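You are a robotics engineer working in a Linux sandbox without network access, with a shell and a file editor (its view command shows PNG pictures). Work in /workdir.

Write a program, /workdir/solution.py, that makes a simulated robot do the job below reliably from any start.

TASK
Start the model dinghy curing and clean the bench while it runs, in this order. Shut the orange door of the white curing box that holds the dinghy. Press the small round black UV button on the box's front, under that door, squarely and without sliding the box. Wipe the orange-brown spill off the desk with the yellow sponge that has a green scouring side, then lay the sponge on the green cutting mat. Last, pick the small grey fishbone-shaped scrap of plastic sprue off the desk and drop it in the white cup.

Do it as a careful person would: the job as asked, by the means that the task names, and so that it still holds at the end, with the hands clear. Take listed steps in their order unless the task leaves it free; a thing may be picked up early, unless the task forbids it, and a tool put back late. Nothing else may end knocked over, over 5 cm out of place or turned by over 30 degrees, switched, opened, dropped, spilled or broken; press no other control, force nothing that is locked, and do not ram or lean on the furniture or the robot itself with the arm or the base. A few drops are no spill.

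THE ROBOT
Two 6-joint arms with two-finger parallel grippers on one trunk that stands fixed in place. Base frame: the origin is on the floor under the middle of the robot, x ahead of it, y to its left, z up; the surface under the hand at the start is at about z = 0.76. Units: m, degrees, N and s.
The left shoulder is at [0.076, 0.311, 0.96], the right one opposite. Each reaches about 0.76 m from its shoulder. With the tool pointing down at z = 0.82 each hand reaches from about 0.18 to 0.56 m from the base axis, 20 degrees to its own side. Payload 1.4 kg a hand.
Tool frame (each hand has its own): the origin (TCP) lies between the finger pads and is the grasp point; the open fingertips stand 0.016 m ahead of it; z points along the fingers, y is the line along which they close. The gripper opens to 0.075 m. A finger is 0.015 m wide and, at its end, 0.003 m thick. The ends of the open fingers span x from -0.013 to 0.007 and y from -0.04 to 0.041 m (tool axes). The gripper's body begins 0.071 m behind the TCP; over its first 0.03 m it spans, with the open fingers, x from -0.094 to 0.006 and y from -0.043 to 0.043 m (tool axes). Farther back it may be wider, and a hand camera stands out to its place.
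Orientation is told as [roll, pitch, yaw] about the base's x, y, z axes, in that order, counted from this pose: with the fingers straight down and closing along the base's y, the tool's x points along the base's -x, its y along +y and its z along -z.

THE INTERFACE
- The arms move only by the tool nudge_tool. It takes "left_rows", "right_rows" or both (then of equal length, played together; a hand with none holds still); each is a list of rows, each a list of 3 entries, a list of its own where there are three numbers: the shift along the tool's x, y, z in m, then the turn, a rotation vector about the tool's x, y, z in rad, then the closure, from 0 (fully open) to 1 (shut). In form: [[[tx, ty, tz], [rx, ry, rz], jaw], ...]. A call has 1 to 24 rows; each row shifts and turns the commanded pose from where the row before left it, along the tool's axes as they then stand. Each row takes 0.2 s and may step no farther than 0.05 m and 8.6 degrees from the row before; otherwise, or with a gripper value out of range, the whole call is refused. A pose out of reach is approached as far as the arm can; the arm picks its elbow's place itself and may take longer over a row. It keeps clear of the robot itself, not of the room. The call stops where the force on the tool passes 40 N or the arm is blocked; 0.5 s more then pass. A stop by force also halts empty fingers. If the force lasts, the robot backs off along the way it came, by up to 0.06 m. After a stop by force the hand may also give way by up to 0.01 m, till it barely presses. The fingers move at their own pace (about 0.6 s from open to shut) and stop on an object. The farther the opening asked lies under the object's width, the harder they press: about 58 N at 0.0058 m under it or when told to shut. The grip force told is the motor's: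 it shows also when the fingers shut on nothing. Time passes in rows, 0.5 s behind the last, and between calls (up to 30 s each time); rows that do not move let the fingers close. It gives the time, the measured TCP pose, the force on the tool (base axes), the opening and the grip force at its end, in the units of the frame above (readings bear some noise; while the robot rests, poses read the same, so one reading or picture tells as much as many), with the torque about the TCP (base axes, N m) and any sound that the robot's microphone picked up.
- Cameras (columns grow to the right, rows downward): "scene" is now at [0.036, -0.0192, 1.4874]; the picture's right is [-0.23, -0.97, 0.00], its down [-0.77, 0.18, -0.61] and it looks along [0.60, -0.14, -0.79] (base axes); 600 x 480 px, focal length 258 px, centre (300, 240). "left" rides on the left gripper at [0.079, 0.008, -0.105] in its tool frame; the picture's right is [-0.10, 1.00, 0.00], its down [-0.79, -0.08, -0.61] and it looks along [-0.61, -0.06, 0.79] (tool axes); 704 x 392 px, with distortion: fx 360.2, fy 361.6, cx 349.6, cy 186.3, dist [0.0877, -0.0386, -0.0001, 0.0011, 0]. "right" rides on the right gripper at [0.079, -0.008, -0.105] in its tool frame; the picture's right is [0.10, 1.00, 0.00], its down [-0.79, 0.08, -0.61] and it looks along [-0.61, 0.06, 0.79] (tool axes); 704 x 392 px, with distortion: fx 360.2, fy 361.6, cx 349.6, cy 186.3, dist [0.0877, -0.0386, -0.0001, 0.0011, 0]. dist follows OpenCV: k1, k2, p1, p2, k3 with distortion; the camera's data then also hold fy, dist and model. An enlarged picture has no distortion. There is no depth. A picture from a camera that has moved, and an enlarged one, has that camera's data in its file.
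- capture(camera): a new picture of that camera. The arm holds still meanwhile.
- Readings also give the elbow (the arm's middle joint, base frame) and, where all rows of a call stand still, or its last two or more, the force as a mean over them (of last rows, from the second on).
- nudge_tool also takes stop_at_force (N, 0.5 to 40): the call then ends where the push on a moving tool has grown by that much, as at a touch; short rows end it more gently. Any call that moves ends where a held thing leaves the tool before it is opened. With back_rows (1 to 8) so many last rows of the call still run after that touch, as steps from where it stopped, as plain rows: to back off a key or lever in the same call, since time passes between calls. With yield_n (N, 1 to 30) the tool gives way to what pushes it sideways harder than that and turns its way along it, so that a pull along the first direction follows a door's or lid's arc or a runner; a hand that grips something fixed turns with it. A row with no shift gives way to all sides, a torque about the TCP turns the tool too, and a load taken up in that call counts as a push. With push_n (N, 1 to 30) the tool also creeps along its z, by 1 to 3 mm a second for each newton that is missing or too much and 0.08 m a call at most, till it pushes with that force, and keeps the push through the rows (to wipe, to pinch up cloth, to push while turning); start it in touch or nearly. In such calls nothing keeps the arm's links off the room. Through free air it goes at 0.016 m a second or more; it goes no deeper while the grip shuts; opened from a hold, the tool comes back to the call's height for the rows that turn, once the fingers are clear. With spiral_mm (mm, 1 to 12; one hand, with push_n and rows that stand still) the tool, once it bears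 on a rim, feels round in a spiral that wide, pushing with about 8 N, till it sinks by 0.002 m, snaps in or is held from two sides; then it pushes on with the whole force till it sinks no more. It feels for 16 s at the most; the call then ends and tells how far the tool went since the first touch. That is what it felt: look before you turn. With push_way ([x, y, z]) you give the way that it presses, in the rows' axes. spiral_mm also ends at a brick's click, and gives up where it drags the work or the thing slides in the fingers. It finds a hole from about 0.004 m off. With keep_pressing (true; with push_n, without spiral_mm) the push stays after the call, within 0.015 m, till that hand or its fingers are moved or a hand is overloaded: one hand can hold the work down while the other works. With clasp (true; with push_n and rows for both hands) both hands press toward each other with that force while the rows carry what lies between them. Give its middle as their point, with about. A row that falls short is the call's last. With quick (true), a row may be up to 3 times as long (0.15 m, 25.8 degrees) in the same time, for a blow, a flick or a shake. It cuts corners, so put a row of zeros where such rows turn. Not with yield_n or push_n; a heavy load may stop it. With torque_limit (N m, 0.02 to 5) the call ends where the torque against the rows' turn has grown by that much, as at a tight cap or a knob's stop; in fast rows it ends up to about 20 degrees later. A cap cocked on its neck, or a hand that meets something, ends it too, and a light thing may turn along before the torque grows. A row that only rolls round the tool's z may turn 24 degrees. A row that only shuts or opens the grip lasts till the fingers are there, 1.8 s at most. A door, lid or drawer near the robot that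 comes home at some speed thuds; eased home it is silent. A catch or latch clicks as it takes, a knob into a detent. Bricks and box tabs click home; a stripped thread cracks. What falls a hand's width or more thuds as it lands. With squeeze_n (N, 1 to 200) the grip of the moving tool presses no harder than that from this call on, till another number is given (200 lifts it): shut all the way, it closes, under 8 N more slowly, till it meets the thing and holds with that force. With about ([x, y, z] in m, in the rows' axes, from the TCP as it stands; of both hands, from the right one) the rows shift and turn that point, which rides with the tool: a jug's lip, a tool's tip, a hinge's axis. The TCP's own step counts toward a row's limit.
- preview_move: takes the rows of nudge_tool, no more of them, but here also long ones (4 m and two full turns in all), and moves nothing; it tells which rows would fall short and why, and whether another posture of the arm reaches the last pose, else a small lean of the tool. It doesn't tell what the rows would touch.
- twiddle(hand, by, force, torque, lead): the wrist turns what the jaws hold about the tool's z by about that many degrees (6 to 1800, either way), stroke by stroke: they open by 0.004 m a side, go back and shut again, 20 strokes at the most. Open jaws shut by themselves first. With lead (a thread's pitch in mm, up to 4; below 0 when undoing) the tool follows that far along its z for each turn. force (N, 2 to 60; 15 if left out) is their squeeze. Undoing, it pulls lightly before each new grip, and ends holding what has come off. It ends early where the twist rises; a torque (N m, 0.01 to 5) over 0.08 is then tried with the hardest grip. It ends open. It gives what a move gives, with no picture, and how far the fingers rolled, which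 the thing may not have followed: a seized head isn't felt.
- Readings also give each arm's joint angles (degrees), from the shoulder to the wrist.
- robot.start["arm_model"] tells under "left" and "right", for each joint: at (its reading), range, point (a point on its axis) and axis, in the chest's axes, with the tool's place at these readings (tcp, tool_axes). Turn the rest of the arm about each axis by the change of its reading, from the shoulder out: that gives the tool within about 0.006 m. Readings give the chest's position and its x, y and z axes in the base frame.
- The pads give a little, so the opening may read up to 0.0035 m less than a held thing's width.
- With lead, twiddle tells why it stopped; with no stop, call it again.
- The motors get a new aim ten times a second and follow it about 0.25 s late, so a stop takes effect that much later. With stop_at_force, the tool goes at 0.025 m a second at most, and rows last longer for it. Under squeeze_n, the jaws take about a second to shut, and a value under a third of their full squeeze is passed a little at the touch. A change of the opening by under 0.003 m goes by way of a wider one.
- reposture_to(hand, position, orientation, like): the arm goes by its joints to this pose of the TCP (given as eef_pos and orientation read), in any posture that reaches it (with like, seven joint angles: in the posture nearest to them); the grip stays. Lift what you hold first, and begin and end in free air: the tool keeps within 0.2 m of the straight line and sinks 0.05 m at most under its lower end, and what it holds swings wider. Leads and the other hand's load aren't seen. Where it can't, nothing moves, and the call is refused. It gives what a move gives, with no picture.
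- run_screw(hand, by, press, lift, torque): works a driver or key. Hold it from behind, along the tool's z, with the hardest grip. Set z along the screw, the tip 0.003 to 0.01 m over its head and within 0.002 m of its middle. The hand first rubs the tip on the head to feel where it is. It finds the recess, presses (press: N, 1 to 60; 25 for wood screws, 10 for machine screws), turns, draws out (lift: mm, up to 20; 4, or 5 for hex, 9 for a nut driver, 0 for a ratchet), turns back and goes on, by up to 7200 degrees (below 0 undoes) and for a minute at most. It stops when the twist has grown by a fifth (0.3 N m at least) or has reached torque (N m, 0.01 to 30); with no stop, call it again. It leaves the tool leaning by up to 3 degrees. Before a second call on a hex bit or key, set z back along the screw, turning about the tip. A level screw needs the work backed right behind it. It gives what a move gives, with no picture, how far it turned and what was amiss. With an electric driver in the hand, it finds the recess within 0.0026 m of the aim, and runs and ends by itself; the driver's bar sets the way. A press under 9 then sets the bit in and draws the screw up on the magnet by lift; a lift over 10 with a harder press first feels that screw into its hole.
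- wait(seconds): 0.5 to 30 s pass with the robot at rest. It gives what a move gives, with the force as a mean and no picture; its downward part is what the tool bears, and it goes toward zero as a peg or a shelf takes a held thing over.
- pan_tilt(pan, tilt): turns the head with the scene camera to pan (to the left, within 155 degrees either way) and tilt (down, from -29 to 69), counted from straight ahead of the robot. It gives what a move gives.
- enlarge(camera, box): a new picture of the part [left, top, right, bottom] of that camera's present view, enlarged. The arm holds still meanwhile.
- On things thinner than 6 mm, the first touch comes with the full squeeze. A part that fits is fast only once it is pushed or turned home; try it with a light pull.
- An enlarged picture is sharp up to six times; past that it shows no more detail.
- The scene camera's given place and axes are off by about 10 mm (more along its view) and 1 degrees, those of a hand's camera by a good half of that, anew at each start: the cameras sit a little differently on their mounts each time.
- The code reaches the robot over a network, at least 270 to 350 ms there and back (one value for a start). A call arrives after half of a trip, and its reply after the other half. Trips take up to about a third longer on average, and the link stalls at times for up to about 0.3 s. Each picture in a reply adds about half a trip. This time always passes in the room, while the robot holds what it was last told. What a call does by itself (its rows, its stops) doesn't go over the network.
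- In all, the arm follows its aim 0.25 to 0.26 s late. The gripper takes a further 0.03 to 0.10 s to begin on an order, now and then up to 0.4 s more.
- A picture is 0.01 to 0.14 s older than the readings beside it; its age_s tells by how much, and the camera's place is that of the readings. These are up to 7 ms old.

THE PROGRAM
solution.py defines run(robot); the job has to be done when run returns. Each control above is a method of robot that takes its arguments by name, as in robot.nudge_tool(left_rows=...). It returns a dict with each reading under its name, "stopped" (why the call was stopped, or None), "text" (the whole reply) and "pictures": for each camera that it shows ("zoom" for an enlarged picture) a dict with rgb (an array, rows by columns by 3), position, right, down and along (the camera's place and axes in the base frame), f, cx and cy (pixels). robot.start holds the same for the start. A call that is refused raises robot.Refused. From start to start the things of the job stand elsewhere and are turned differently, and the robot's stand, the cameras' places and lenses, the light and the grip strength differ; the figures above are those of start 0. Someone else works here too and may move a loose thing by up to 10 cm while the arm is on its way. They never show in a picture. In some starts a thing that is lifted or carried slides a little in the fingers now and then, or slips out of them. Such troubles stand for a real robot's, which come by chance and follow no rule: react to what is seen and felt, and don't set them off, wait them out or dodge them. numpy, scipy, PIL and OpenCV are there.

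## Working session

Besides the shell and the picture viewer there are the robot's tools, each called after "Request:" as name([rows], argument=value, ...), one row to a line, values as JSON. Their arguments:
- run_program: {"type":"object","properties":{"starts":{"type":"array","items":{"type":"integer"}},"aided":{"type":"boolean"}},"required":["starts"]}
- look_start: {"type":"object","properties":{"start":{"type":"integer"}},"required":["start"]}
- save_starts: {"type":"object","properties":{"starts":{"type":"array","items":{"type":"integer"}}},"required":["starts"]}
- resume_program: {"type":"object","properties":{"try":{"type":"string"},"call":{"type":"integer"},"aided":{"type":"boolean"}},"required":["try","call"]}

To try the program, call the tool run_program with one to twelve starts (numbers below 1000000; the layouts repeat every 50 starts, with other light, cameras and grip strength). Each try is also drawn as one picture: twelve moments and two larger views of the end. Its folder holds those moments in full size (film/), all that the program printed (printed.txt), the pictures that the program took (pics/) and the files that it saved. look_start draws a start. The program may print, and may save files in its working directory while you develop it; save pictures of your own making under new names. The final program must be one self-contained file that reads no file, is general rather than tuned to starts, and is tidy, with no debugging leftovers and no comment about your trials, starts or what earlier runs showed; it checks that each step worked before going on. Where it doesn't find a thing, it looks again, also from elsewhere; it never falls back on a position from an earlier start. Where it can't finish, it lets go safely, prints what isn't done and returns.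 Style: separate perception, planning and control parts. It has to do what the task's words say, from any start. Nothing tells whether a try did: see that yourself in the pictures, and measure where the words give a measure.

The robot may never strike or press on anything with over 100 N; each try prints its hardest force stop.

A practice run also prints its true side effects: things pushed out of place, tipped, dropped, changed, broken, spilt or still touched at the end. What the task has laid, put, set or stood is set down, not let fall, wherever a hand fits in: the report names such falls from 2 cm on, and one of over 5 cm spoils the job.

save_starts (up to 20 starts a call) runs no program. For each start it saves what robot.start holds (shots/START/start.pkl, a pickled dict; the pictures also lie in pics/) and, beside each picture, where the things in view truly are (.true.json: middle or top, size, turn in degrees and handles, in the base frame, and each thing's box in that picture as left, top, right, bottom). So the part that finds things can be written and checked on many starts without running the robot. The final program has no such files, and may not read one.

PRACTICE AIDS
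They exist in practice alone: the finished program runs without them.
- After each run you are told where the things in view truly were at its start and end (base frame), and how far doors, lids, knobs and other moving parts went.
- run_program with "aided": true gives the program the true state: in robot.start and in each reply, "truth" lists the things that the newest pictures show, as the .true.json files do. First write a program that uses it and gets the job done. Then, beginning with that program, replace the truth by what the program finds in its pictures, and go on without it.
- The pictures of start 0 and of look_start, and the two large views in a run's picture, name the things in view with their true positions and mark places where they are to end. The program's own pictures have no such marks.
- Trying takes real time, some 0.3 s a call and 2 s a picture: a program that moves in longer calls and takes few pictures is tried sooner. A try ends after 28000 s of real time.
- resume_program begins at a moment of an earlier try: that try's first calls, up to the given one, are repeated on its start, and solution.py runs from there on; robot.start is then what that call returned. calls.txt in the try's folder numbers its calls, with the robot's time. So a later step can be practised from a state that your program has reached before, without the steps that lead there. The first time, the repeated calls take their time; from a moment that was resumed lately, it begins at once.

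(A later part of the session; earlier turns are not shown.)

```bash
cd /workdir; cat src/c_plan.py
```

```text
# =============================================================================
# Planning
# =============================================================================

FINGER_SPHERES = 6


def hand_spheres(opening):
    """(x, y, z, radius) in the tool frame; the first FINGER_SPHERES are the fingers' ends."""
    finger = [(0.003, 0.002, 0.012, 0.004), (-0.002, 0.003, 0.0, 0.007), (-0.006, 0.005, -0.015, 0.010),
              (-0.010, 0.010, -0.032, 0.014), (-0.016, 0.014, -0.052, 0.018),
              (-0.045, 0.014, -0.066, 0.016), (-0.078, 0.014, -0.068, 0.016)]
    fingers = [(x, side * (opening / 2 + y), z, radius) for x, y, z, radius in finger for side in (-1, 1)]
    plate = [(x, y, -0.084, 0.017) for x in (-0.081, -0.044, -0.007) for y in (-0.031, 0.0, 0.031)]
    barrel = [(-0.044, 0.0, z, 0.034) for z in (-0.115, -0.145, -0.175, -0.205)]
    camera = [(0.005, 0.0, -0.12, 0.012), (0.03, 0.0, -0.118, 0.012), (0.055, 0.0, -0.116, 0.012),
              (0.087, 0.0, -0.115, 0.024)]
    return fingers + plate + barrel + camera


def arm_spheres(arm, joints, opening, load=()):
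    """Centres (posture, sphere, 3) and radii of spheres that cover hand, load and forearm."""
    tool, elbow, pitch_motor, yaw_motor = arm.links(np.nan_to_num(joints))
    hand = np.array(hand_spheres(opening) + list(load))
    centres = np.einsum("nij,sj->nsi", tool[:, :3, :3], hand[:, :3]) + tool[:, None, :3, 3]
    forearm = [elbow + part * (pitch_motor - elbow) for part in np.linspace(0.0, 1.0, 5)]
    return np.concatenate([centres, np.stack(forearm + [yaw_motor], 1)], 1), np.r_[hand[:, 3], [0.045] * 5, 0.04]


@dataclass
class Solid:
    """An obstacle: a cuboid between two corners of a frame, or an upright cylinder within them."""
    name: str
    frame: np.ndarray
    low: tuple
    high: tuple
    round: bool = False

    def distance(self, points):
        low, high = np.array(self.low), np.array(self.high)
        local = (points - self.frame[:3, 3]) @ self.frame[:3, :3] - (low + high) / 2
        beyond = np.abs(local) - (high - low) / 2
        if self.round:
            beyond[..., 0] = beyond[..., 1] = np.hypot(local[..., 0], local[..., 1]) - high[0]
            beyond = beyond[..., 1:]
        return np.linalg.norm(np.maximum(beyond, 0), axis=-1) + np.minimum(beyond.max(-1), 0)


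@dataclass
class Bench:
    """What is known of the things on the desk."""
    mat: np.ndarray = None
    box: np.ndarray = None
    door_angle: float = 0.0
    cup: np.ndarray = None
    sponge: np.ndarray = None
    sprue: np.ndarray = None
    spill: np.ndarray = field(default_factory=lambda: np.zeros((0, 3)))
    tried_grasps: list = field(default_factory=list)

    def staleness(self, grasps):
        """A cost for each grasp that grows with the number of tries that ones like it have had."""
        cost = np.zeros(np.shape(grasps)[:-2])
        for tried in self.tried_grasps:
            difference = np.abs(grasps - tried)
            cost += 0.008 * ((difference[..., :3, 3].max(-1) < 0.015) & (difference.max((-2, -1)) < 0.22))
        return cost

    def is_over_desk(self, points):
        """Within the stretch of desk between the near side of the mat and the front and left side of the box."""
        return ((points[..., 0] > self.mat[0, 3] - MAT_SIZE[0] / 2 - 0.03) & (points[..., 0] < self.box[0, 3])
                & (points[..., 1] < self.box[1, 3] + BOX_SIZE[1] / 2))

    def solids(self, without=()):
        solids = [Solid("desk", on_desk(0, 0), (-1, -2, -1), (2, 2, 0))]
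        if self.box is not None:
            door, (depth, width, height) = door_pose(self.box, self.door_angle), BOX_SIZE
            solids += [Solid("box", self.box, (0, -width / 2, 0), (depth, width / 2, height)),
                       Solid("back row", self.box, (0.06, -2, 0), (1, 0, 0.12)),
                       Solid("door", door, (-0.003, -DOOR_WIDTH, DOOR_BOTTOM), (0.003, 0, height)),
                       Solid("handle", door, (-0.034, -0.186, 0.08), (0, -0.172, 0.16))]
        if self.cup is not None:
            solids.append(cup_solid(self.cup))
        if self.sponge is not None:
            solids.append(Solid("sponge", self.sponge, SPONGE_SIZE * [-0.5, -0.5, 0], SPONGE_SIZE * [0.5, 0.5, 1]))
        return [solid for solid in solids if solid.name not in without]


def cup_solid(cup):
    return Solid("cup", cup, (-CUP_RADIUS, -CUP_RADIUS, 0), (CUP_RADIUS, CUP_RADIUS, CUP_HEIGHT), round=True)


def clearance(arm, joints, solids, opening, load=(), touching=()):
    """Least gap to the solids for each posture. The fingers' ends may meet those named in touching.

    The robot guards its own stand by the joints as read, so that gap is taken without the calibration.
    """
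    stand = Solid("stand", np.eye(4), (-1, -STAND_CORNER[1], 0), STAND_CORNER)
    as_read, radii = arm_spheres(Arm(arm.side), joints, opening, load)
    least = (stand.distance(as_read) - radii).min(1)
    centres = arm_spheres(arm, joints, opening, load)[0]
    for solid in solids:
        gaps = solid.distance(centres) - radii
        least = np.minimum(least, gaps[:, FINGER_SPHERES if solid.name in touching else 0:].min(1))
    return np.where(arm.slack(joints) > 1.0, least, -1.0)


def joint_line(start, end, step=3.0):
    count = max(int(np.ceil(np.abs(end - start).max() / step)), 1)
    return start + np.arange(1, count + 1)[:, None] / count * (end - start)


def plan_transit(arm, start, goal, solids, opening, load=(), wanted=0.035):
    """Joint path to a goal pose through free air, by way of poses above, behind or beside its ends if need be."""
    def detours(joints):
        pose = arm.pose(joints)
        back = -direction(arm.heading_to(pose[:3, 3]))
        shifts = [rise * UP + retreat * back for rise in (0.0, 0.05, 0.1, 0.16) for retreat in (0.0, 0.07, 0.15)]
        shifts += [rise * UP + 0.1 * (back + side * np.cross(UP, back)) for rise in (0.03, 0.12) for side in (-1, 1)]
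        found = arm.joints(shifted(pose, np.array(shifts[1:])))
        return [joints] + list(found[arm.slack(found) > 2.0])

    end = arm.joints(goal)
    if arm.slack(end)[0] < 1.0:
        raise Trouble("a pose is out of reach")
    at_ends = clearance(arm, np.array([start, end]), solids, opening, load)
    best, best_lack = None, np.inf
    routes = [np.array([start, first, last, end]) for first in detours(start) for last in detours(end)]
    for route in sorted(routes, key=lambda stops: np.abs(np.diff(stops, axis=0)).sum()):
        path = np.vstack([joint_line(a, b) for a, b in zip(route, route[1:]) if np.abs(a - b).max() > 1e-6]
                         or [end])
        tips = arm.pose(path)[:, :3, 3]
        needed = np.minimum.reduce([np.full(len(path), wanted),
                                    at_ends[0] + 0.2 * np.linalg.norm(tips - arm.pose(start)[:3, 3], axis=1),
                                    at_ends[1] + 0.2 * np.linalg.norm(tips - goal[:3, 3], axis=1)])
        lack = (needed - clearance(arm, path, solids, opening, load)).max()
        if lack < best_lack:
            best, best_lack = path, lack
        if lack < 0.003:
            break
    if best_lack > 0.02:
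        raise Trouble("no free way for the arm")
    return best


def rest_pose(arm):
    """Beside the robot, out of the head camera's view of the work."""
    return arm.pose(np.array([55.0 * arm.side, -2.0, 98.0, 72.0, 0.0, 0.0]))


def overview_pose(arm, middle, turn):
    """High over the desk, with middle just beyond the fingertips in the hand camera's picture."""
    poses = tool_pose(middle, arm.heading_to(middle) + turn, [5.0, 12.0, 19.0, 26.0], tool_point=(-0.155, 0.0, 0.29))
    return poses[np.argmax(np.minimum(arm.slack(arm.joints(poses)), 8.0))]


def room(arm, ways, solids, opening, load=(), touching=()):
    """For each way (a row of poses), the least room to spare: gap to the solids, or reach in hand."""
    joints = arm.joints(ways.reshape(-1, 4, 4))
    spare = np.minimum(clearance(arm, joints, solids, opening, load, touching), 0.002 * arm.slack(joints))
    return spare.reshape(ways.shape[:-2]).min(-1)


def drawn_back(pose, distance, aside=0.0):
    """The pose moved back along its fingers, and aside toward its camera."""
    return pose @ rigid(np.eye(3), [aside, 0.0, -distance])


def approach(grasp):
    """Poses to look from, first from farther and then from near by, and the grasp itself."""
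    return np.stack([drawn_back(grasp, 0.07, 0.015), drawn_back(grasp, 0.04, 0.004), grasp], -3)


def plan_withdrawal(arm, tool, solids, opening):
    """A pose back and up from the tool's, as far as reach and room allow."""
    ends = [shifted(drawn_back(tool, back), rise * UP)
            for back, rise in ((0.06, 0.02), (0.05, 0.0), (0.02, 0.04), (0.0, 0.05), (0.02, 0.0))]
    spare = [room(arm, between(tool, end, 0.012), solids, opening) for end in ends]
    return ends[np.argmax(np.minimum(spare, max(spare) - 0.002))]


def options(*axes):
    return grid(*axes).reshape(-1, len(axes)).T


def hidden_part(arm, joints, load, eye, points):
    """For each posture, the share of the points that the arm hides from the eye."""
    centres, radii = arm_spheres(arm, joints, FULL_OPENING, load)
    sights = (points - eye) / np.linalg.norm(points - eye, axis=1, keepdims=True)
    squared_miss = ((centres - eye) ** 2).sum(-1, keepdims=True) - ((centres - eye) @ sights.T) ** 2
    return (squared_miss < (radii[:, None] + 0.01) ** 2).any(1).mean(1)


def plan_step_aside(arm, bench, tool, load, eye, points):
    """A pose near the tool's, as high and still over the desk, that lets the eye see the points."""
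    here = tool[:3, 3]
    xs, ys, turns = options(np.arange(-0.18, 0.19, 0.03), np.arange(-0.27, 0.28, 0.03), [0.0, -40.0, 40.0])
    poses = rigid(rotation("z", turns[:, None]) @ tool[:3, :3], here + np.c_[xs, ys, 0 * xs])
    solids = bench.solids(without=("desk", "sponge"))
    usable = bench.is_over_desk(poses[:, :3, 3]) & (room(arm, poses[:, None], solids, 0.06, load) > 0.012)
    cost = hidden_part(arm, arm.joints(poses), load, eye, points) + 0.2 * np.hypot(xs, ys) + 1e-4 * np.abs(turns)
    return poses[np.argmin(np.where(usable, cost, np.inf))] if usable.any() else tool


# ---- Door and button ----------------------------------------------------------

DOOR_SHUT, DOOR_WIDE = 2.0, 92.0
PRESS_ROLLS = (90.0, -90.0)


def door_push_pose(box, angle):
    """Shut fingertips on the outer face of the door, between hinge and handle."""
    point = apply(door_pose(box, angle), [-0.004, -0.13, 0.14])
    return tool_pose(point, yaw_of(box) - 10.0 - 0.3 * angle, 55.0, tool_point=FINGERTIP)


def door_pull_pose(box, angle):
    """Shut fingertips hooked over the door's top edge, on its inner face."""
    point = apply(door_pose(box, angle), [0.014, -0.165, BOX_SIZE[2] - 0.026])
    return tool_pose(point, yaw_of(box) - 20.0, 20.0, tool_point=FINGERTIP)


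def door_way(pose_at, box, start, end):
    count = int(np.ceil(abs(start - end) / 4.0)) + 1
    return np.array([pose_at(box, angle) for angle in np.linspace(start, end, max(count, 2))])


def press_pose(box, roll, gap, rise=0.0, aside=0.0):
    """Shut fingertips that far in front of the button, the fingers as level as the desk allows."""
    pose = tool_pose(apply(box, BUTTON + [-gap, 0.0, rise]), yaw_of(box), 72.0, roll, tool_point=FINGERTIP)
    return drawn_back(pose, 0.0, aside)


def button_views(box, roll):
    """Poses to look at the button from, with the fingers well beside it in the picture."""
    return [press_pose(box, roll, 0.046, 0.012, aside) for aside in (-0.02, -0.04, 0.0)]


def press_way(box, roll):
    """Poses to start from, to look from twice, and at the touch."""
    return np.array([press_pose(box, roll, 0.065, 0.025, -0.015), button_views(box, roll)[0],
                     press_pose(box, roll, 0.026), press_pose(box, roll, 0.0)])


def plan_press(arm, bench):
    """The roll of the hand that leaves most room for the press."""
    solids = bench.solids(without=("box", "door", "handle", "desk"))
    return max(PRESS_ROLLS, key=lambda roll: min(room(arm, press_way(bench.box, roll), solids, 0.0), 0.02))


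# ---- The cup ------------------------------------------------------------------

CUP_GRIP_HEIGHT, CUP_LIFT = 0.047, 0.008


def cup_gap(centres, radii, places):
    """Gap between spheres and a cup at each of the places."""
    distances = cup_solid(np.eye(4)).distance(centres.reshape(-1, 3) - places[:, None])
    return (distances.reshape(len(places), -1, len(radii)) - radii).min((1, 2))


def cup_gap_to_start(arm, bench, places):
    """Room that a cup at each of the places leaves for shutting the door and pressing the button."""
    edge = np.array([apply(door_pose(bench.box, angle), [0.0, -reach, DOOR_BOTTOM])
                     for angle in np.arange(0.0, bench.door_angle + 3.0, 3.0)
                     for reach in np.linspace(0.02, DOOR_WIDTH, 10)])
    presses = [cup_gap(*arm_spheres(arm, arm.joints(press_way(bench.box, roll)), 0.0), places) for roll in PRESS_ROLLS]
    return np.minimum(cup_gap(edge, np.array([0.003]), places), np.max(presses, axis=0))


def flat_gap(bench, points):
    """Distance along the desk from points to the flat things: mat, sprue and spill."""
    mat = Solid("mat", bench.mat, MAT_SIZE * [-0.5, -0.5, 0], MAT_SIZE * [0.5, 0.5, 1])
    gaps = [mat.distance(points)]
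    if bench.sprue is not None:
        gaps.append(np.linalg.norm(points - bench.sprue[:3, 3], axis=-1) - SPRUE_LENGTH / 2)
    if len(bench.spill):
        gaps.append(np.linalg.norm(points[..., None, :] - bench.spill[::4], axis=-1).min(-1))
    return np.min(gaps, axis=0)


def free_cup_places(bench):
    """Places on bare desk between the robot, the mat and the box where the cup may stand for a while."""
    places = spots(bench.cup[:3, 3], 0.24, 0.015).reshape(-1, 3)
    inside = bench.is_over_desk(places + [-0.04, 0.04, 0.0]) & bench.is_over_desk(places)
    inside &= flat_gap(bench, places) > CUP_RADIUS + 0.005
    gaps = [solid.distance(places + 0.03 * UP) for solid in bench.solids(without=("desk", "cup"))]
    return places[inside & (np.min(gaps, axis=0) > CUP_RADIUS + 0.03)]


def cup_places_that_allow(plan, arms, bench):
    """A few free places for the cup, near its present one, with which the plan succeeds."""
    places = free_cup_places(bench)
    found = []
    for _ in range(16):
        if len(found) == 3 or not len(places):
            break
        place = places[np.argmin(np.abs(np.linalg.norm(places - bench.cup[:3, 3], axis=1) - 0.07))]
        places = places[np.linalg.norm(places - place, axis=1) > 0.05]
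        if plan(arms, replace(bench, cup=on_desk(*place[:2]))) is not None:
            found.append(place)
    return np.array(found)


def track_costs(bench, places):
    """What speaks against carrying the cup low and straight to each place: distance, and things in the way."""
    start = bench.cup[:3, 3]
    tracks = start + np.linspace(0.0, 1.0, 13)[:, None] * (places - start)[:, None]
    gaps = np.min([solid.distance(tracks + height * UP) for height in (0.02, 0.06)
                   for solid in bench.solids(without=("desk", "cup"))], axis=0) - CUP_RADIUS
    from_ends = np.linalg.norm(tracks[:, :, None] - tracks[:, None, [0, -1]], axis=-1)
    needed = np.minimum(0.012, (gaps[:, None, [0, -1]] - 0.001 + 0.15 * from_ends).min(-1))
    over_flat = np.clip(CUP_FOOT_RADIUS - flat_gap(bench, tracks), 0.0, 0.005)
    return 0.04 * np.linalg.norm(places - start, axis=1) + (2 * np.maximum(needed - gaps, 0.0) + over_flat).max(1)


def carried(pose, pivot, shift, turn):
    """The pose after what it holds has been shifted, and turned about the upright through pivot."""
    return on_desk(*(pivot + shift)[:2], turn) @ np.linalg.inv(on_desk(*pivot[:2])) @ pose


def plan_cup_move(arms, bench, places, turns, place_costs):
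    """The arm, the grasp, and the place and turn for the cup, chosen from those given; the first turn is preferred."""
    if not len(places):
        raise DeadEnd("there is no free place for the cup")
    start, solids, costs = bench.cup[:3, 3], bench.solids(without=("cup",)), track_costs(bench, places) + place_costs
    headings, tilts = options(np.arange(0.0, 360.0, 10.0), [0.0, 12.0, 24.0, 34.0, 43.0, 50.0, 55.0])
    grasps = tool_pose(start + CUP_GRIP_HEIGHT * UP, headings, tilts)
    best, best_merit = None, -0.025
    for arm in arms:
        picking = np.minimum(room(arm, approach(grasps), solids, FULL_OPENING), 0.018)
        drawback = 5e-5 * tilts + bench.staleness(grasps) + 0.003 * (arm is not arms[0])
        chosen = np.argsort(drawback - picking)[:30]
        for index, turn in itertools.product(np.argsort(costs), turns):
            cost = drawback[chosen] + costs[index] + 5e-5 * abs(turn - turns[0])
            if (picking[chosen] - cost).max() <= best_merit:
                continue
            stages = [carried(grasps[chosen], start, part * (places[index] - start), part * turn)
                      for part in (0.25, 0.5, 0.75, 1.0)]
            ways = np.concatenate([np.stack(stages[:-1], 1), approach(stages[-1])], 1)
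            spare = np.minimum(picking[chosen], room(arm, ways, solids, FULL_OPENING))
            merit = np.where(spare > 0.002, spare - cost, -np.inf)
            if merit.max() > best_merit:
                best, best_merit = (arm, grasps[chosen[np.argmax(merit)]], places[index], turn), merit.max()
    if best is None:
        raise DeadEnd("there is no room to move the cup")
    return best


# ---- The sponge ---------------------------------------------------------------

SPONGE_GRIP_HEIGHT, SPONGE_LIFT = 0.026, 0.022


def sponge_load(held):
    return [(*apply(held, [x, y, 0.018]), 0.02) for x in (-0.03, 0.0, 0.03) for y in (-0.015, 0.015)]


def wipe_strokes(spill, yaw):
    """Sponge poses, to and fro broadside, that pass over all of the spill."""
    frame = on_desk(0.0, 0.0, yaw)
    local = apply(np.linalg.inv(frame), spill)[:, :2]
    low, high = local.min(0), local.max(0)
    middle = (low + high) / 2
    spread = np.maximum((high - low) / 2 + [-0.017, 0.003], [0.01, 0.033])
    corners = [(-1, -1), (-1, 1), (1, 1), (1, -1), (0, -1), (0, 1)]
    return np.array([frame @ on_desk(*(middle + corner * spread), z=0.0) for corner in corners])


def plan_wipe(arm, bench, held):
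    """The strokes that leave most room to the arm and to the things nearby, and that room."""
    strokes = np.array([wipe_strokes(bench.spill, yaw) for yaw in np.arange(0.0, 360.0, 15.0)])
    tools = strokes @ np.linalg.inv(held)
    solids = bench.solids(without=("sponge", "desk"))
    spare = room(arm, np.concatenate([tools, shifted(tools[:, ::5], 0.04 * UP)], 1), solids, 0.06, sponge_load(held))
    merit = np.minimum(spare, 0.025)
    if bench.sprue is not None:
        local = np.abs((np.linalg.inv(strokes) @ bench.sprue)[..., :2, 3]) - SPONGE_SIZE[:2] / 2
        merit += 0.2 * np.minimum(np.linalg.norm(np.maximum(local, 0.0), axis=-1).min(1), 0.045)
    best = np.argmax(merit - 1e-5 * np.abs(np.nan_to_num(arm.joints(tools[:, 0])[:, 5])))
    return strokes[best], spare[best]


def plan_laying(arm, bench, held):
    """The sponge's pose well inside the mat that leaves the arm most room, and that room.

    If the arm can't get there, it is a pose beside the mat, from where the other arm can take over.
    """
    xs, ys, yaws = options([-0.04, 0.0, 0.04], [-0.08, -0.04, 0.0, 0.04, 0.08, 0.2], np.arange(0.0, 360.0, 20.0))
    poses = bench.mat @ rigid(rotation("z", yaws[:, None]), np.c_[xs, ys, 0 * xs + MAT_SIZE[2]])
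    tools = poses @ np.linalg.inv(held)
    ways = np.stack([tools, shifted(tools, 0.04 * UP), drawn_back(tools, 0.06)], 1)
    spare = room(arm, ways, bench.solids(without=("sponge", "desk")), FULL_OPENING, sponge_load(held))
    spare = np.minimum(spare, np.where(ys > MAT_SIZE[1] / 2, 0.006, 0.02))
    if bench.sprue is not None:
        spare[np.linalg.norm((poses - bench.sprue)[:, :2, 3], axis=1) < 0.09] = -1.0
    cost = 0.05 * np.minimum(np.hypot(xs, ys), 0.09) + 1e-5 * np.abs(np.nan_to_num(arm.joints(tools)[:, 5]))
    best = np.argmax(spare - cost)
    return poses[best], spare[best]


def plan_low_carry(arm, bench, held, start, end):
    """Tool poses that take the sponge level from start to end, as low and direct as there is room for."""
    solids, pivot, shift = bench.solids(without=("sponge", "desk")), start[:3, 3], end[:3, 3] - start[:3, 3]
    turn = (yaw_of(end) - yaw_of(start) + 180.0) % 360.0 - 180.0
    parts = np.linspace(0.0, 1.0, 17)
    bulges = np.sin(np.pi * parts)[:, None] * np.cross(UP, shift) / max(np.linalg.norm(shift), 1e-6)
    best, best_merit = None, -np.inf
    for height, bulge, whole_turn in itertools.product((SPONGE_LIFT, 0.045, 0.08), np.linspace(-0.12, 0.12, 7),
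                                                       (turn, turn - 360.0 * np.sign(turn))):
        way = np.array([shifted(carried(start, pivot, part * shift + bulge * aside, part * whole_turn), height * UP)
                        for part, aside in zip(parts, bulges)]) @ np.linalg.inv(held)
        spare = room(arm, way, solids, 0.06, sponge_load(held))
        merit = min(spare, 0.015) - 0.08 * height - 0.02 * abs(bulge) - 1e-6 * abs(whole_turn)
        if spare > 0.0 and merit > best_merit:
            best, best_merit = way, merit
    if best is None:
        raise Trouble("there is no way to carry the sponge")
    return best


def plan_sponge_grasp(arms, bench):
    """An arm and a grasp across the sponge with which it can also wipe and reach the mat; None if there is none."""
    best, best_merit = None, -np.inf
    for arm, end, tilt in itertools.product(arms, (0.0, 180.0), (0, 10, -10, 20, -20, 28, -28, 36, 45)):
        grasp = bench.sponge @ tool_pose(SPONGE_GRIP_HEIGHT * UP, end, tilt)
        held = np.linalg.inv(grasp) @ bench.sponge
        spare = room(arm, approach(grasp), bench.solids(without=("sponge",)), FULL_OPENING, touching=("desk",))
        if spare > 0.002:
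            spare = min(spare, plan_laying(arm, bench, held)[1], 0.016)
        if spare > 0.002 and len(bench.spill):
            spare = min(spare, plan_wipe(arm, bench, held)[1])
        merit = spare - 1e-4 * abs(tilt) - 0.002 * (arm is not arms[0]) - bench.staleness(grasp)
        if spare > 0.005 and merit > best_merit:
            best, best_merit = (arm, grasp), merit
    return best


# ---- The sprue ----------------------------------------------------------------

SPRUE_OPENING = 0.044


def sprue_load(held):
    return [(*apply(held, [x, 0.0, 0.002]), 0.013) for x in (-RIB_SPACING, 0.0, RIB_SPACING)]


def drop_ways(cup, held, headings, tilts):
    """Tool poses that slide the held sprue end first into the cup's mouth."""
    mouth = cup[:3, 3] + CUP_HEIGHT * UP
    low_end = np.sign(held[0, 0])
    poses = [tool_pose(mouth + rise * UP, headings, tilts, tool_point=apply(held, [low_end * along, 0.0, 0.002]))
             for rise, along in ((0.04, 0.02), (0.012, 0.02), (0.0, 0.002))]
    return np.stack(poses, -3)


def plan_drop(arm, bench, held):
    """The way into the cup, with the sprue hanging as steeply as there is room for, and that room."""
    headings, tilts = options(arm.heading_to(bench.cup[:3, 3]) + np.arange(-60.0, 61.0, 10.0),
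                              np.arange(35.0, 81.0, 5.0))
    ways = drop_ways(bench.cup, held, headings, tilts)
    steepness = np.degrees(np.arcsin(np.abs((ways[:, 0] @ held)[:, 2, 0])))
    spare = room(arm, ways, bench.solids(without=("cup",)), SPRUE_OPENING)
    spare = np.where(steepness > 44.0, np.minimum(spare, 0.02), -1.0)
    best = np.argmax(spare + 4e-4 * np.minimum(steepness, 62.0) - 2e-5 * np.abs(headings - np.median(headings)))
    return ways[best], spare[best]


def plan_cup_view(arm, bench, held, drop, side):
    """Near the drop pose and turned much like it, with the cup beside the sprue in the hand camera's picture."""
    heading = np.degrees(np.arctan2(drop[1, 2], drop[0, 2]))
    poses = np.concatenate([tool_pose(bench.cup[:3, 3] + CUP_HEIGHT / 2 * UP, heading, [45.0, 38.0, 30.0, 52.0],
                                      tool_point=(-0.016, side * aside, 0.1)) for aside in (0.055, -0.055, 0.0)])
    spare = room(arm, poses[:, None], bench.solids(), SPRUE_OPENING, sprue_load(held))
    return poses[np.argmax(np.minimum(spare, 0.016))]


def plan_look_into_cup(arm, bench):
    """As steep a view of the cup's mouth as there is room for; None if there is none."""
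    mouth = bench.cup[:3, 3] + CUP_HEIGHT * UP
    turns, tilts, rolls = options([0.0, -30.0, 30.0], np.arange(-10.0, 51.0, 5.0), [0.0, -50.0, 50.0, -100.0, 100.0])
    poses = tool_pose(mouth, arm.heading_to(mouth) + turns, tilts, rolls, tool_point=(0.0, 0.0, 0.1))
    usable = room(arm, poses[:, None], bench.solids(), FULL_OPENING) > 0.016
    camera_heights = (poses @ [*HAND_CAMERA, 1.0])[:, 2]
    return poses[np.argmax(np.where(usable, camera_heights, 0.0))] if usable.any() else None


def plan_sprue_grasp(arms, bench):
    """An arm that also reaches the cup, and a grasp on the tips of an end rib; None if there is none."""
    best, best_merit = None, -np.inf
    for arm, end, tilt in itertools.product(arms, (0.0, 180.0), (0.0, 8.0, -8.0, 16.0, -16.0, 24.0)):
        grasp = bench.sprue @ on_desk(0.0, 0.0, end, z=0.0) @ tool_pose(RIB_SPACING * direction(0.0), 0.0, tilt,
                                                                        tool_point=PAD_END)
        spare = min(room(arm, approach(grasp), bench.solids(), SPRUE_OPENING, touching=("desk",)), 0.012)
        if spare > 0.002:
            spare = min(spare, plan_drop(arm, bench, np.linalg.inv(grasp) @ bench.sprue)[1])
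        merit = spare - 3e-4 * abs(tilt) - 0.002 * (arm is not arms[0]) - bench.staleness(grasp)
        if spare > 0.002 and merit > best_merit:
            best, best_merit = (arm, grasp), merit
    return best


def plan_sprue_drag(arms, bench):
    """An arm, a pose with its fingertips on the sprue, and a shift toward the robot that keeps clear of the cup."""
    place = bench.sprue[:3, 3]
    headings, tilts = options(np.arange(0.0, 360.0, 15.0), [10.0, 20.0, 30.0, 38.0])
    touches = tool_pose(place, headings, tilts, tool_point=FINGERTIP)
    best, best_merit = None, -np.inf
    for arm, veer in itertools.product(arms, (0.0, -35.0, 35.0)):
        shift = -0.08 * direction(arm.heading_to(place) + veer)
        track = place + np.outer([0.5, 1.0], shift)
        if bench.is_over_desk(track).all() and cup_solid(bench.cup).distance(track).min() > SPRUE_LENGTH / 2:
            ways = np.concatenate([approach(shifted(touches, part * shift)) for part in (0.0, 0.5, 1.0)], 1)
            spare = np.minimum(room(arm, ways, bench.solids(), SPRUE_OPENING, touching=("desk",)), 0.014)
            merit = np.where(spare > 0.002, spare - 5e-5 * (tilts + abs(veer)) - bench.staleness(touches), -np.inf)
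            if merit.max() > best_merit:
                best, best_merit = (arm, touches[np.argmax(merit)], shift), merit.max()
    if best is None:
        raise DeadEnd("the sprue is out of reach")
    return best
```

```bash
cd /workdir; cat src/e_job.py
```

```text
# =============================================================================
# The job
# =============================================================================

HEAD_DIRECTIONS = ((3.0, 55.0), (25.0, 50.0), (-20.0, 50.0), (3.0, 42.0))
FINDERS = {"cup": find_cup, "sponge": find_sponge, "sprue": find_sprue}
NEAR_FINDERS = {"cup": trace_cup, "sponge": partial(find_sponge, near=True), "sprue": partial(find_sprue, near=True)}
ONE_DROP, FEW_DROPS = 2e-5, 8e-5
TRIES = 8


class Job:
    """Each step first looks whether it is done. If not, it acts; it is then called again."""

    def __init__(self, robot):
        self.head, self.bench = Head(robot), Bench()
        self.left, self.right = Hand(robot, "left"), Hand(robot, "right")
        self.arms, self.home_direction = [], None
        self.idle_display = self.stained = None
        self.cup_home, self.cup_turn = None, 0.0
        self.cup_was_missed = self.sponge_taken = self.sprue_taken = False

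    def hand_of(self, arm):
        return self.left if arm.side > 0 else self.right

    # ---- Looking ----------------------------------------------------------------

    def park(self):
        for hand in (self.left, self.right):
            if apart(hand.goal, rest_pose(hand.arm)) > 0.05:
                hand.travel(rest_pose(hand.arm), self.bench.solids())
            if not hand.command_is_known:
                hand.renew_command()

    def box_view(self):
        return self.head.close_up(apply(self.bench.box, [-0.03, 0.0, 0.1]), 0.17)

    def map_fixtures(self):
        """Find the mat, calibrate the head camera on it, and find the box and its door."""
        bench, head = self.bench, self.head
        for direction in HEAD_DIRECTIONS:
            head.turn(*direction)
            try:
                mat = rough_mat(head.frame)
                correction, bench.mat = calibrate_head(head.close_up(mat[:3, 3], 0.21), mat)
            except Trouble:
                continue
            head.correct(correction)
            bench.box = find_box(head.frame, [0.6, 0.0], 0.45)
            if bench.box is not None:
                bench.box = find_box(self.box_view(), bench.box[:3, 3], 0.03)
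            if bench.box is not None:
                self.home_direction = direction
                return
        raise DeadEnd("not found: mat or box")

    def desk_views(self, from_elsewhere):
        """Views of the desk, each with the point that it is aimed at: by the head, and then from elsewhere."""
        mat, box = self.bench.mat[:3, 3], self.bench.box[:3, 3]
        middles = [0.5 * (mat + box) - [0.13, -0.08, 0.0], mat + [0.05, 0.05, 0.0], box - [0.25, -0.1, 0.0]]
        for middle in middles:
            yield self.head.close_up(middle, 0.3), middle
        if from_elsewhere:
            for direction in HEAD_DIRECTIONS[1:3]:
                self.head.turn(*direction)
                view = self.head.close_up(middles[0], 0.3)
                self.head.turn(*self.home_direction)
                yield view, middles[0]
            for arm, middle in itertools.product(self.arms, (box - [0.12, 0.0, 0.0], middles[0], middles[1])):
                pose = overview_pose(arm, middle, 0.0)
                if arm.slack(arm.joints(pose))[0] > 2.0:
                    self.hand_of(arm).travel(pose, self.bench.solids())
                    view = self.hand_of(arm).look()
                    self.park()
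                    yield view, middle

    def survey(self, *needed):
        """With the arms parked, bring the loose things' poses up to date. Those needed are searched for."""
        self.park()
        missing = set(FINDERS)
        for count, (view, middle) in enumerate(self.desk_views(from_elsewhere=True), 1):
            for name in sorted(missing):
                pose = FINDERS[name](view, middle, 0.36)
                if pose is not None:
                    setattr(self.bench, name, pose)
                    missing.remove(name)
            if not missing or (count >= 3 and missing.isdisjoint(needed)):
                return
        raise DeadEnd("not found: " + ", ".join(sorted(missing.intersection(needed))))

    def map_spill(self):
        for view, middle in self.desk_views(from_elsewhere=True):
            self.stained = find_spill(view, middle, 0.25)
            if self.stained is not None:
                self.bench.spill = self.stained[is_wet(view, self.stained[None])[0]]
                return
        raise DeadEnd("not found: spill")

    def look_at_spill(self, overlooked):
        """Bring up to date what is left of the spill. Drops of less than that area count as none."""
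        wet = self.stained[is_wet(self.head.close_up(self.stained.mean(0), 0.15), self.stained[None])[0]]
        self.bench.spill = wet if len(wet) * SPILL_GRID ** 2 > overlooked else wet[:0]

    def check_cup(self, hand):
        """Before the hand goes low: is the cup, if the head can see its place, still there?

        The arm's shadow can hide the cup too, so a cup that is merely not seen stops the hand only once.
        """
        if self.bench.cup is None:
            return
        place = self.bench.cup[:3, 3]
        seen = find_cup(self.head.close_up(place, 0.16), place, 0.12)
        outline = place + grid([-CUP_RADIUS, CUP_RADIUS], [-CUP_RADIUS, CUP_RADIUS], [0.0, CUP_HEIGHT]).reshape(-1, 3)
        in_sight = hidden_part(hand.arm, hand.joints, hand.load, self.head.eye, outline)[0] == 0.0
        if seen is None and in_sight and not self.cup_was_missed:
            self.cup_was_missed = True
            raise Trouble("the cup is not where it was")
        if seen is not None and apart(seen, self.bench.cup) > 0.025:
            raise Trouble("the cup has been moved")

    def sprue_shows_in_cup(self):
        """Look into the cup with the head, and then from above with a hand."""
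        self.survey("cup")
        place = self.bench.cup[:3, 3]
        if sprue_is_in_cup(self.head.close_up(place, 0.06), self.bench.cup):
            return True
        for arm in self.arms:
            pose = plan_look_into_cup(arm, self.bench)
            if pose is not None:
                self.hand_of(arm).travel(pose, self.bench.solids())
                view = self.hand_of(arm).look()
                self.park()
                seen = trace_cup(view, place, 0.03)
                if seen is not None and sprue_is_in_cup(view, seen):
                    return True
        return False

    def calibrate(self, hand):
        """Find the hand camera's true place by the fingertips, then the arm's true shape by the mat."""
        views, joints = [], []
        hand.open_to(FULL_OPENING)
        for turn in (-20.0, 20.0, 0.0, -35.0, 35.0):
            hand.travel(overview_pose(hand.arm, self.bench.mat[:3, 3], turn), self.bench.solids())
            views.append(hand.look())
            joints.append(hand.joints)
            mount = calibrate_mount(views, hand.told_mount, hand.opening) if len(views) > 1 else None
            if mount is not None:
                arm = calibrate_arm(hand.arm.side, list(zip(joints, map(mat_outline, views))), mount, self.bench.mat)
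                if arm is not None:
                    hand.arm, hand.mount = arm, mount
                    self.arms.append(arm)
                    return
        raise Trouble("the %s arm could not be calibrated" % hand.name)

    # ---- Taking and leaving things ----------------------------------------------

    def home_in(self, hand, name, grasp, opening):
        """Bring the open hand close over a grasp, going by its own camera.

        Tells where the thing appears to the hand, and the grasp on it there.
        """
        seen = expected = getattr(self.bench, name)
        grip = np.linalg.inv(expected) @ grasp
        self.bench.tried_grasps.append(grasp)
        hand.open_to(opening)
        hand.travel(approach(grasp)[0], self.bench.solids())
        if name != "cup":
            self.check_cup(hand)
        for reach in (0.035, 0.015, 0.015):
            before, seen = seen, NEAR_FINDERS[name](hand.look(), seen[:3, 3], reach)
            if seen is None:
                raise Trouble("the %s is not where it was" % name)
            turn = (yaw_of(seen) - yaw_of(expected) + 90.0) % 180.0 - 90.0
            if abs(turn) > 20.0 or apart(seen, expected) > 0.035:
                raise Trouble("the %s has been moved" % name)
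            seen = on_desk(seen[0, 3], seen[1, 3], yaw_of(expected) + turn, seen[2, 3])
            if reach < 0.02 and apart(seen, before) < 0.004:
                break
            hand.line(approach(seen @ grip)[1], step=0.012)
        return seen, seen @ grip

    def withdraw(self, hand, opening):
        hand.open_to(opening)
        hand.line(hand.pose, plan_withdrawal(hand.arm, hand.pose, self.bench.solids(), opening), step=0.012)

    def release_sponge(self, hand):
        """Lift the open fingers off the sponge and feel whether it clings to them. If so, take it down again."""
        for _ in range(3):
            hand.open_to(FULL_OPENING)
            down = hand.pose
            hand.line(down, shifted(drawn_back(down, 0.025), 0.022 * UP), step=0.008)
            hand.shut(8.0)
            if hand.is_shut:
                return self.withdraw(hand, 0.0)
            hand.taken_at = down
            hand.line(down, step=0.005)
        raise Trouble("the sponge clings to the fingers")

    def let_go(self):
        """Lower what a hand still holds to the desk, draw the hands back and park them."""
        for hand in (self.left, self.right):
            if apart(hand.goal, rest_pose(hand.arm)) < 0.05:
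                continue
            if hand.is_holding:
                if abs(hand.goal[2, 2] - hand.taken_at[2, 2]) > 0.1:
                    hand.travel(shifted(hand.taken_at, 0.05 * UP), self.bench.solids())
                hand.line(shifted(hand.goal, (hand.taken_at[2, 3] - hand.goal[2, 3] - 0.002) * UP), step=0.005)
            self.withdraw(hand, FULL_OPENING if hand.taken_at is not None else FULL_OPENING * (1 - hand.jaw))
        self.park()

    def move_cup(self, places, turns=(0.0, -30.0, 30.0, -60.0, 60.0), place_costs=0.0):
        """Carry the cup, just clear of the desk, to one of the places."""
        bench = self.bench
        arm, grasp, place, turn = plan_cup_move(self.arms, bench, places, turns, place_costs)
        hand, shift = self.hand_of(arm), place - bench.cup[:3, 3]
        seen, grasp = self.home_in(hand, "cup", grasp, FULL_OPENING)
        hand.line(grasp, step=0.008)
        hand.settle()
        hand.grip("cup", 8.0, 0.044, 0.062)
        if self.cup_home is None:
            self.cup_home = bench.cup
        way = [carried(hand.pose, seen[:3, 3], part * shift, part * turn) for part in np.linspace(0.0, 1.0, 5)]
        try:
            hand.line(*[shifted(pose, CUP_LIFT * UP) for pose in way], step=0.008)
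            hand.line(shifted(way[-1], -0.004 * UP), step=0.003)
            hand.settle(tries=1)
        finally:
            moved = hand.pose @ np.linalg.inv(hand.taken_at)
            bench.cup = on_desk(*apply(moved, bench.cup[:3, 3])[:2])
            self.cup_turn += yaw_of(moved)
        bench.tried_grasps.clear()
        self.withdraw(hand, FULL_OPENING)

    def make_room_for(self, plan):
        """Move the cup to where it lets the plan succeed. Tells whether there is such a place."""
        places = cup_places_that_allow(plan, self.arms, self.bench)
        if len(places):
            self.move_cup(places)
        return len(places) > 0

    def drag_sprue_nearer(self):
        arm, touch, shift = plan_sprue_drag(self.arms, self.bench)
        hand = self.hand_of(arm)
        _, touch = self.home_in(hand, "sprue", touch, SPRUE_OPENING)
        hand.open_to(0.0)
        hand.line(shifted(touch, 0.01 * UP), step=0.008)
        hand.settle()
        hand.line(shifted(touch, -0.005 * UP), shifted(touch, shift - 0.005 * UP), step=0.004, keep_trim=True)
        self.withdraw(hand, 0.0)

    def carry_sponge(self, hand, held, end):
        start = hand.goal @ held
        hand.line(*plan_low_carry(hand.arm, self.bench, held, shifted(start, (end[2, 3] - start[2, 3]) * UP), end))

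    # ---- Steps ------------------------------------------------------------------

    def get_ready(self):
        self.park()
        if self.home_direction is None:
            self.map_fixtures()
        self.bench.door_angle = find_door_angle(self.box_view(), self.bench.box) or 0.0
        if not self.arms:
            self.calibrate(self.left)
            self.park()
        if self.stained is None:
            self.map_spill()
        if len(self.arms) < 2:
            self.calibrate(self.right)
        return True

    def cup_is_clear_of_box(self):
        """Stands the cup aside if the door would hit it or it bars the way to the button."""
        bench, arm = self.bench, self.left.arm
        self.survey("cup")
        if cup_gap_to_start(arm, bench, bench.cup[None, :3, 3])[0] > 0.012:
            return True
        places = free_cup_places(bench)
        try:
            self.move_cup(places[cup_gap_to_start(arm, bench, places) > 0.025])
        except DeadEnd:
            if not DOOR_SHUT < bench.door_angle < DOOR_WIDE - 15.0:
                raise
            self.open_door_wide()
        return False

    def open_door_wide(self):
        """Makes way for a hand to a cup that stands behind the door."""
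        bench, hand = self.bench, self.left
        way = door_way(door_pull_pose, bench.box, bench.door_angle - 10.0, DOOR_WIDE)
        hand.open_to(0.0)
        hand.travel(drawn_back(way[0], 0.055), bench.solids())
        hand.line(*way, step=0.006)
        bench.door_angle = DOOR_WIDE
        hand.line(way[-3], drawn_back(way[-3], 0.06), step=0.008)

    def shut_door(self):
        bench, hand = self.bench, self.left
        self.park()
        angle = find_door_angle(self.box_view(), bench.box)
        if angle is None:
            raise Trouble("the door is not to be seen")
        bench.door_angle = angle
        if angle < DOOR_SHUT:
            return True
        if not self.cup_is_clear_of_box():
            return False
        aimed = 13.0
        way = door_way(door_push_pose, bench.box, angle + 14.0, aimed)
        hand.open_to(0.0)
        hand.travel(drawn_back(way[0], 0.02), bench.solids())
        self.check_cup(hand)
        hand.line(*way, step=0.01)
        before = np.inf
        for _ in range(8):
            angle = find_door_angle(self.box_view(), bench.box)
            if angle is None or angle < 0.4 or before - 0.3 < angle < DOOR_SHUT or aimed < -10.0:
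                break
            before, aimed = angle, aimed - (angle - 3.0 if angle > 5.0 else angle)
            hand.line(door_push_pose(bench.box, aimed), step=0.003 if angle > 5.0 else 0.0005)
        bench.door_angle = angle or 0.0
        self.withdraw(hand, 0.0)
        return False

    def press_button(self):
        bench, hand = self.bench, self.left
        if bench.door_angle >= DOOR_SHUT:
            raise DeadEnd("the UV light is not to be started with the door open")
        self.park()
        display = read_display(self.box_view(), bench.box)
        if self.idle_display is None:
            self.idle_display = display
        if (display * self.idle_display).sum() < 0.8:
            return True
        if not self.cup_is_clear_of_box():
            return False
        roll = plan_press(hand.arm, bench)
        hand.open_to(0.0)
        hand.travel(press_way(bench.box, roll)[0], bench.solids())
        self.check_cup(hand)
        seen = self.sight_button(hand, button_views(bench.box, roll), bench.box)
        seen = self.sight_button(hand, [press_pose(seen, roll, 0.026, aside=aside) for aside in (0.0, -0.008)], seen)
        hand.line(press_pose(seen, roll, 0.009), step=0.006, keep_trim=True)
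        hand.settle(0.002)
        hand.press_till_click(press_pose(seen, roll, 0.005), seen[:3, 0], 0.014)
        hand.line(press_pose(seen, roll, 0.015, 0.006), press_pose(seen, roll, 0.06, 0.035), step=0.012)
        return False

    def sight_button(self, hand, poses, box):
        """Look from one pose after the other until the button shows. Tells where the box appears to the hand."""
        for pose in poses:
            hand.line(pose, step=0.008, keep_trim=True)
            hand.settle(0.002)
            seen = find_button(hand.look(), box)
            if seen is not None:
                return seen
        raise Trouble("the button is not to be seen")

    def put_cup_back(self):
        if self.cup_home is None:
            return True
        self.survey("cup")
        if apart(self.bench.cup, self.cup_home) < 0.03 and abs(self.cup_turn) < 15.0:
            self.cup_home = None
            return True
        places = spots(self.cup_home[:3, 3], 0.02, 0.01).reshape(-1, 3)
        misses = np.linalg.norm(places - self.cup_home[:3, 3], axis=1)
        self.move_cup(places[misses < 0.025], [-self.cup_turn], 0.5 * misses[misses < 0.025])
        return False

    def wipe_and_lay_sponge(self):
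        bench = self.bench
        self.survey("sponge")
        if self.sponge_taken:
            self.look_at_spill(FEW_DROPS)
        corners = apply(np.linalg.inv(bench.mat) @ bench.sponge, grid([-0.5, 0.5], [-0.5, 0.5], [0.0]) * SPONGE_SIZE)
        if not len(bench.spill) and (np.abs(corners[..., :2]) < MAT_SIZE[:2] / 2).all():
            return True
        plan = plan_sponge_grasp(self.arms, bench)
        if plan is None:
            if not self.make_room_for(plan_sponge_grasp):
                raise DeadEnd("the sponge is out of reach")
            return False
        hand = self.hand_of(plan[0])
        seen, grasp = self.home_in(hand, "sponge", plan[1], FULL_OPENING)
        hand.line(grasp, step=0.008)
        hand.settle()
        hand.grip("sponge", 15.0, 0.025, 0.068)
        held, offset = np.linalg.inv(hand.pose) @ seen, seen[:3, 3] - bench.sponge[:3, 3]
        hand.load, bench.sponge, self.sponge_taken = sponge_load(held), None, True
        for depth in (0.008, 0.01, 0.012, 0.014):
            if not len(bench.spill):
                break
            strokes = shifted(plan_wipe(hand.arm, bench, held)[0], offset)
            self.carry_sponge(hand, held, strokes[0])
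            self.check_cup(hand)
            hand.line(*shifted(strokes @ np.linalg.inv(held), -depth * UP), step=0.01)
            aside = plan_step_aside(hand.arm, bench, shifted(hand.goal, (depth + SPONGE_LIFT) * UP), hand.load,
                                    self.head.eye, self.stained[::7])
            self.carry_sponge(hand, held, shifted(aside @ held, -SPONGE_LIFT * UP))
            self.look_at_spill(ONE_DROP)
        end = plan_laying(hand.arm, bench, held)[0]
        self.carry_sponge(hand, held, shifted(end, offset))
        hand.line(shifted(end @ np.linalg.inv(held), offset - 0.003 * UP), step=0.005)
        bench.sponge = end
        self.release_sponge(hand)
        return False

    def drop_sprue(self):
        bench = self.bench
        if self.sprue_taken and self.sprue_shows_in_cup():
            bench.sprue = None
            return True
        self.survey("sprue", "cup")
        plan = plan_sprue_grasp(self.arms, bench)
        if plan is None:
            if not self.make_room_for(plan_sprue_grasp):
                self.drag_sprue_nearer()
            return False
        hand = self.hand_of(plan[0])
        seen, grasp = self.home_in(hand, "sprue", plan[1], SPRUE_OPENING)
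        hand.line(shifted(grasp, 0.008 * UP), step=0.008)
        hand.settle()
        hand.line(shifted(grasp, -0.006 * UP), step=0.004, keep_trim=True)
        hand.grip("sprue", 20.0, 0.018, 0.032)
        held = np.linalg.inv(grasp) @ seen
        hand.load, self.sprue_taken = sprue_load(held), True
        hand.line(shifted(grasp, 0.05 * UP), step=0.008)
        way = self.aim_at_cup(hand, held)
        hand.line(shifted(hand.goal, max(way[0][2, 3] - hand.goal[2, 3], 0.0) * UP), way[0], step=0.012)
        hand.settle()
        hand.line(way[1], step=0.008)
        hand.settle()
        hand.line(way[2], step=0.005, keep_trim=True)
        hand.open_to(SPRUE_OPENING)
        hand.line(shifted(hand.goal, 0.035 * UP), step=0.008)
        self.withdraw(hand, SPRUE_OPENING)
        return False

    def aim_at_cup(self, hand, held):
        """Carry the sprue near the cup. Tells the way into it, going by the hand's camera."""
        bench = self.bench
        for side in (1, -1, 1):
            way, spare = plan_drop(hand.arm, bench, held)
            if spare < 0.002:
                raise Trouble("the cup is out of reach")
            hand.travel(plan_cup_view(hand.arm, bench, held, way[0], side), bench.solids())
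            seen = trace_cup(hand.look(), bench.cup[:3, 3], 0.035)
            if seen is not None and apart(seen, bench.cup) < 0.035:
                return shifted(way, seen[:3, 3] - bench.cup[:3, 3])
            nearby = spots(bench.cup[:3, 3], 0.12, 0.03).reshape(-1, 3)
            hand.travel(plan_step_aside(hand.arm, bench, shifted(hand.taken_at, 0.09 * UP), hand.load,
                                        self.head.eye, nearby), bench.solids())
            seen = find_cup(self.head.close_up(bench.cup[:3, 3], 0.2), bench.cup[:3, 3], 0.15)
            if seen is None:
                break
            bench.cup = seen
        raise Trouble("the cup is not where it was")

    def attempt(self, step):
        """Call a step until it finds itself done, letting go safely after each trouble."""
        for _ in range(TRIES):
            try:
                if step():
                    return True
            except Exception as trouble:
                print("Trouble:", trouble)
                self.recover()
                if isinstance(trouble, DeadEnd):
                    break
        return False

    def recover(self):
        for _ in range(3):
            try:
                return self.let_go()
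            except Exception as trouble:
                print("Trouble while letting go:", trouble)


def run(robot):
    job = Job(robot)
    steps = [("shut the door", job.shut_door),
             ("press the UV button", job.press_button),
             (None, job.put_cup_back),  # May be left till the end if something is in its way.
             ("wipe the spill and lay the sponge on the mat", job.wipe_and_lay_sponge),
             ("drop the sprue in the cup", job.drop_sprue),
             ("put the cup back", job.put_cup_back)]
    ready = job.attempt(job.get_ready)
    not_done = [name for name, step in steps if not (ready and job.attempt(step)) and name]
    job.recover()
    print("Not done: " + "; ".join(not_done) if not_done else "All done.")
```

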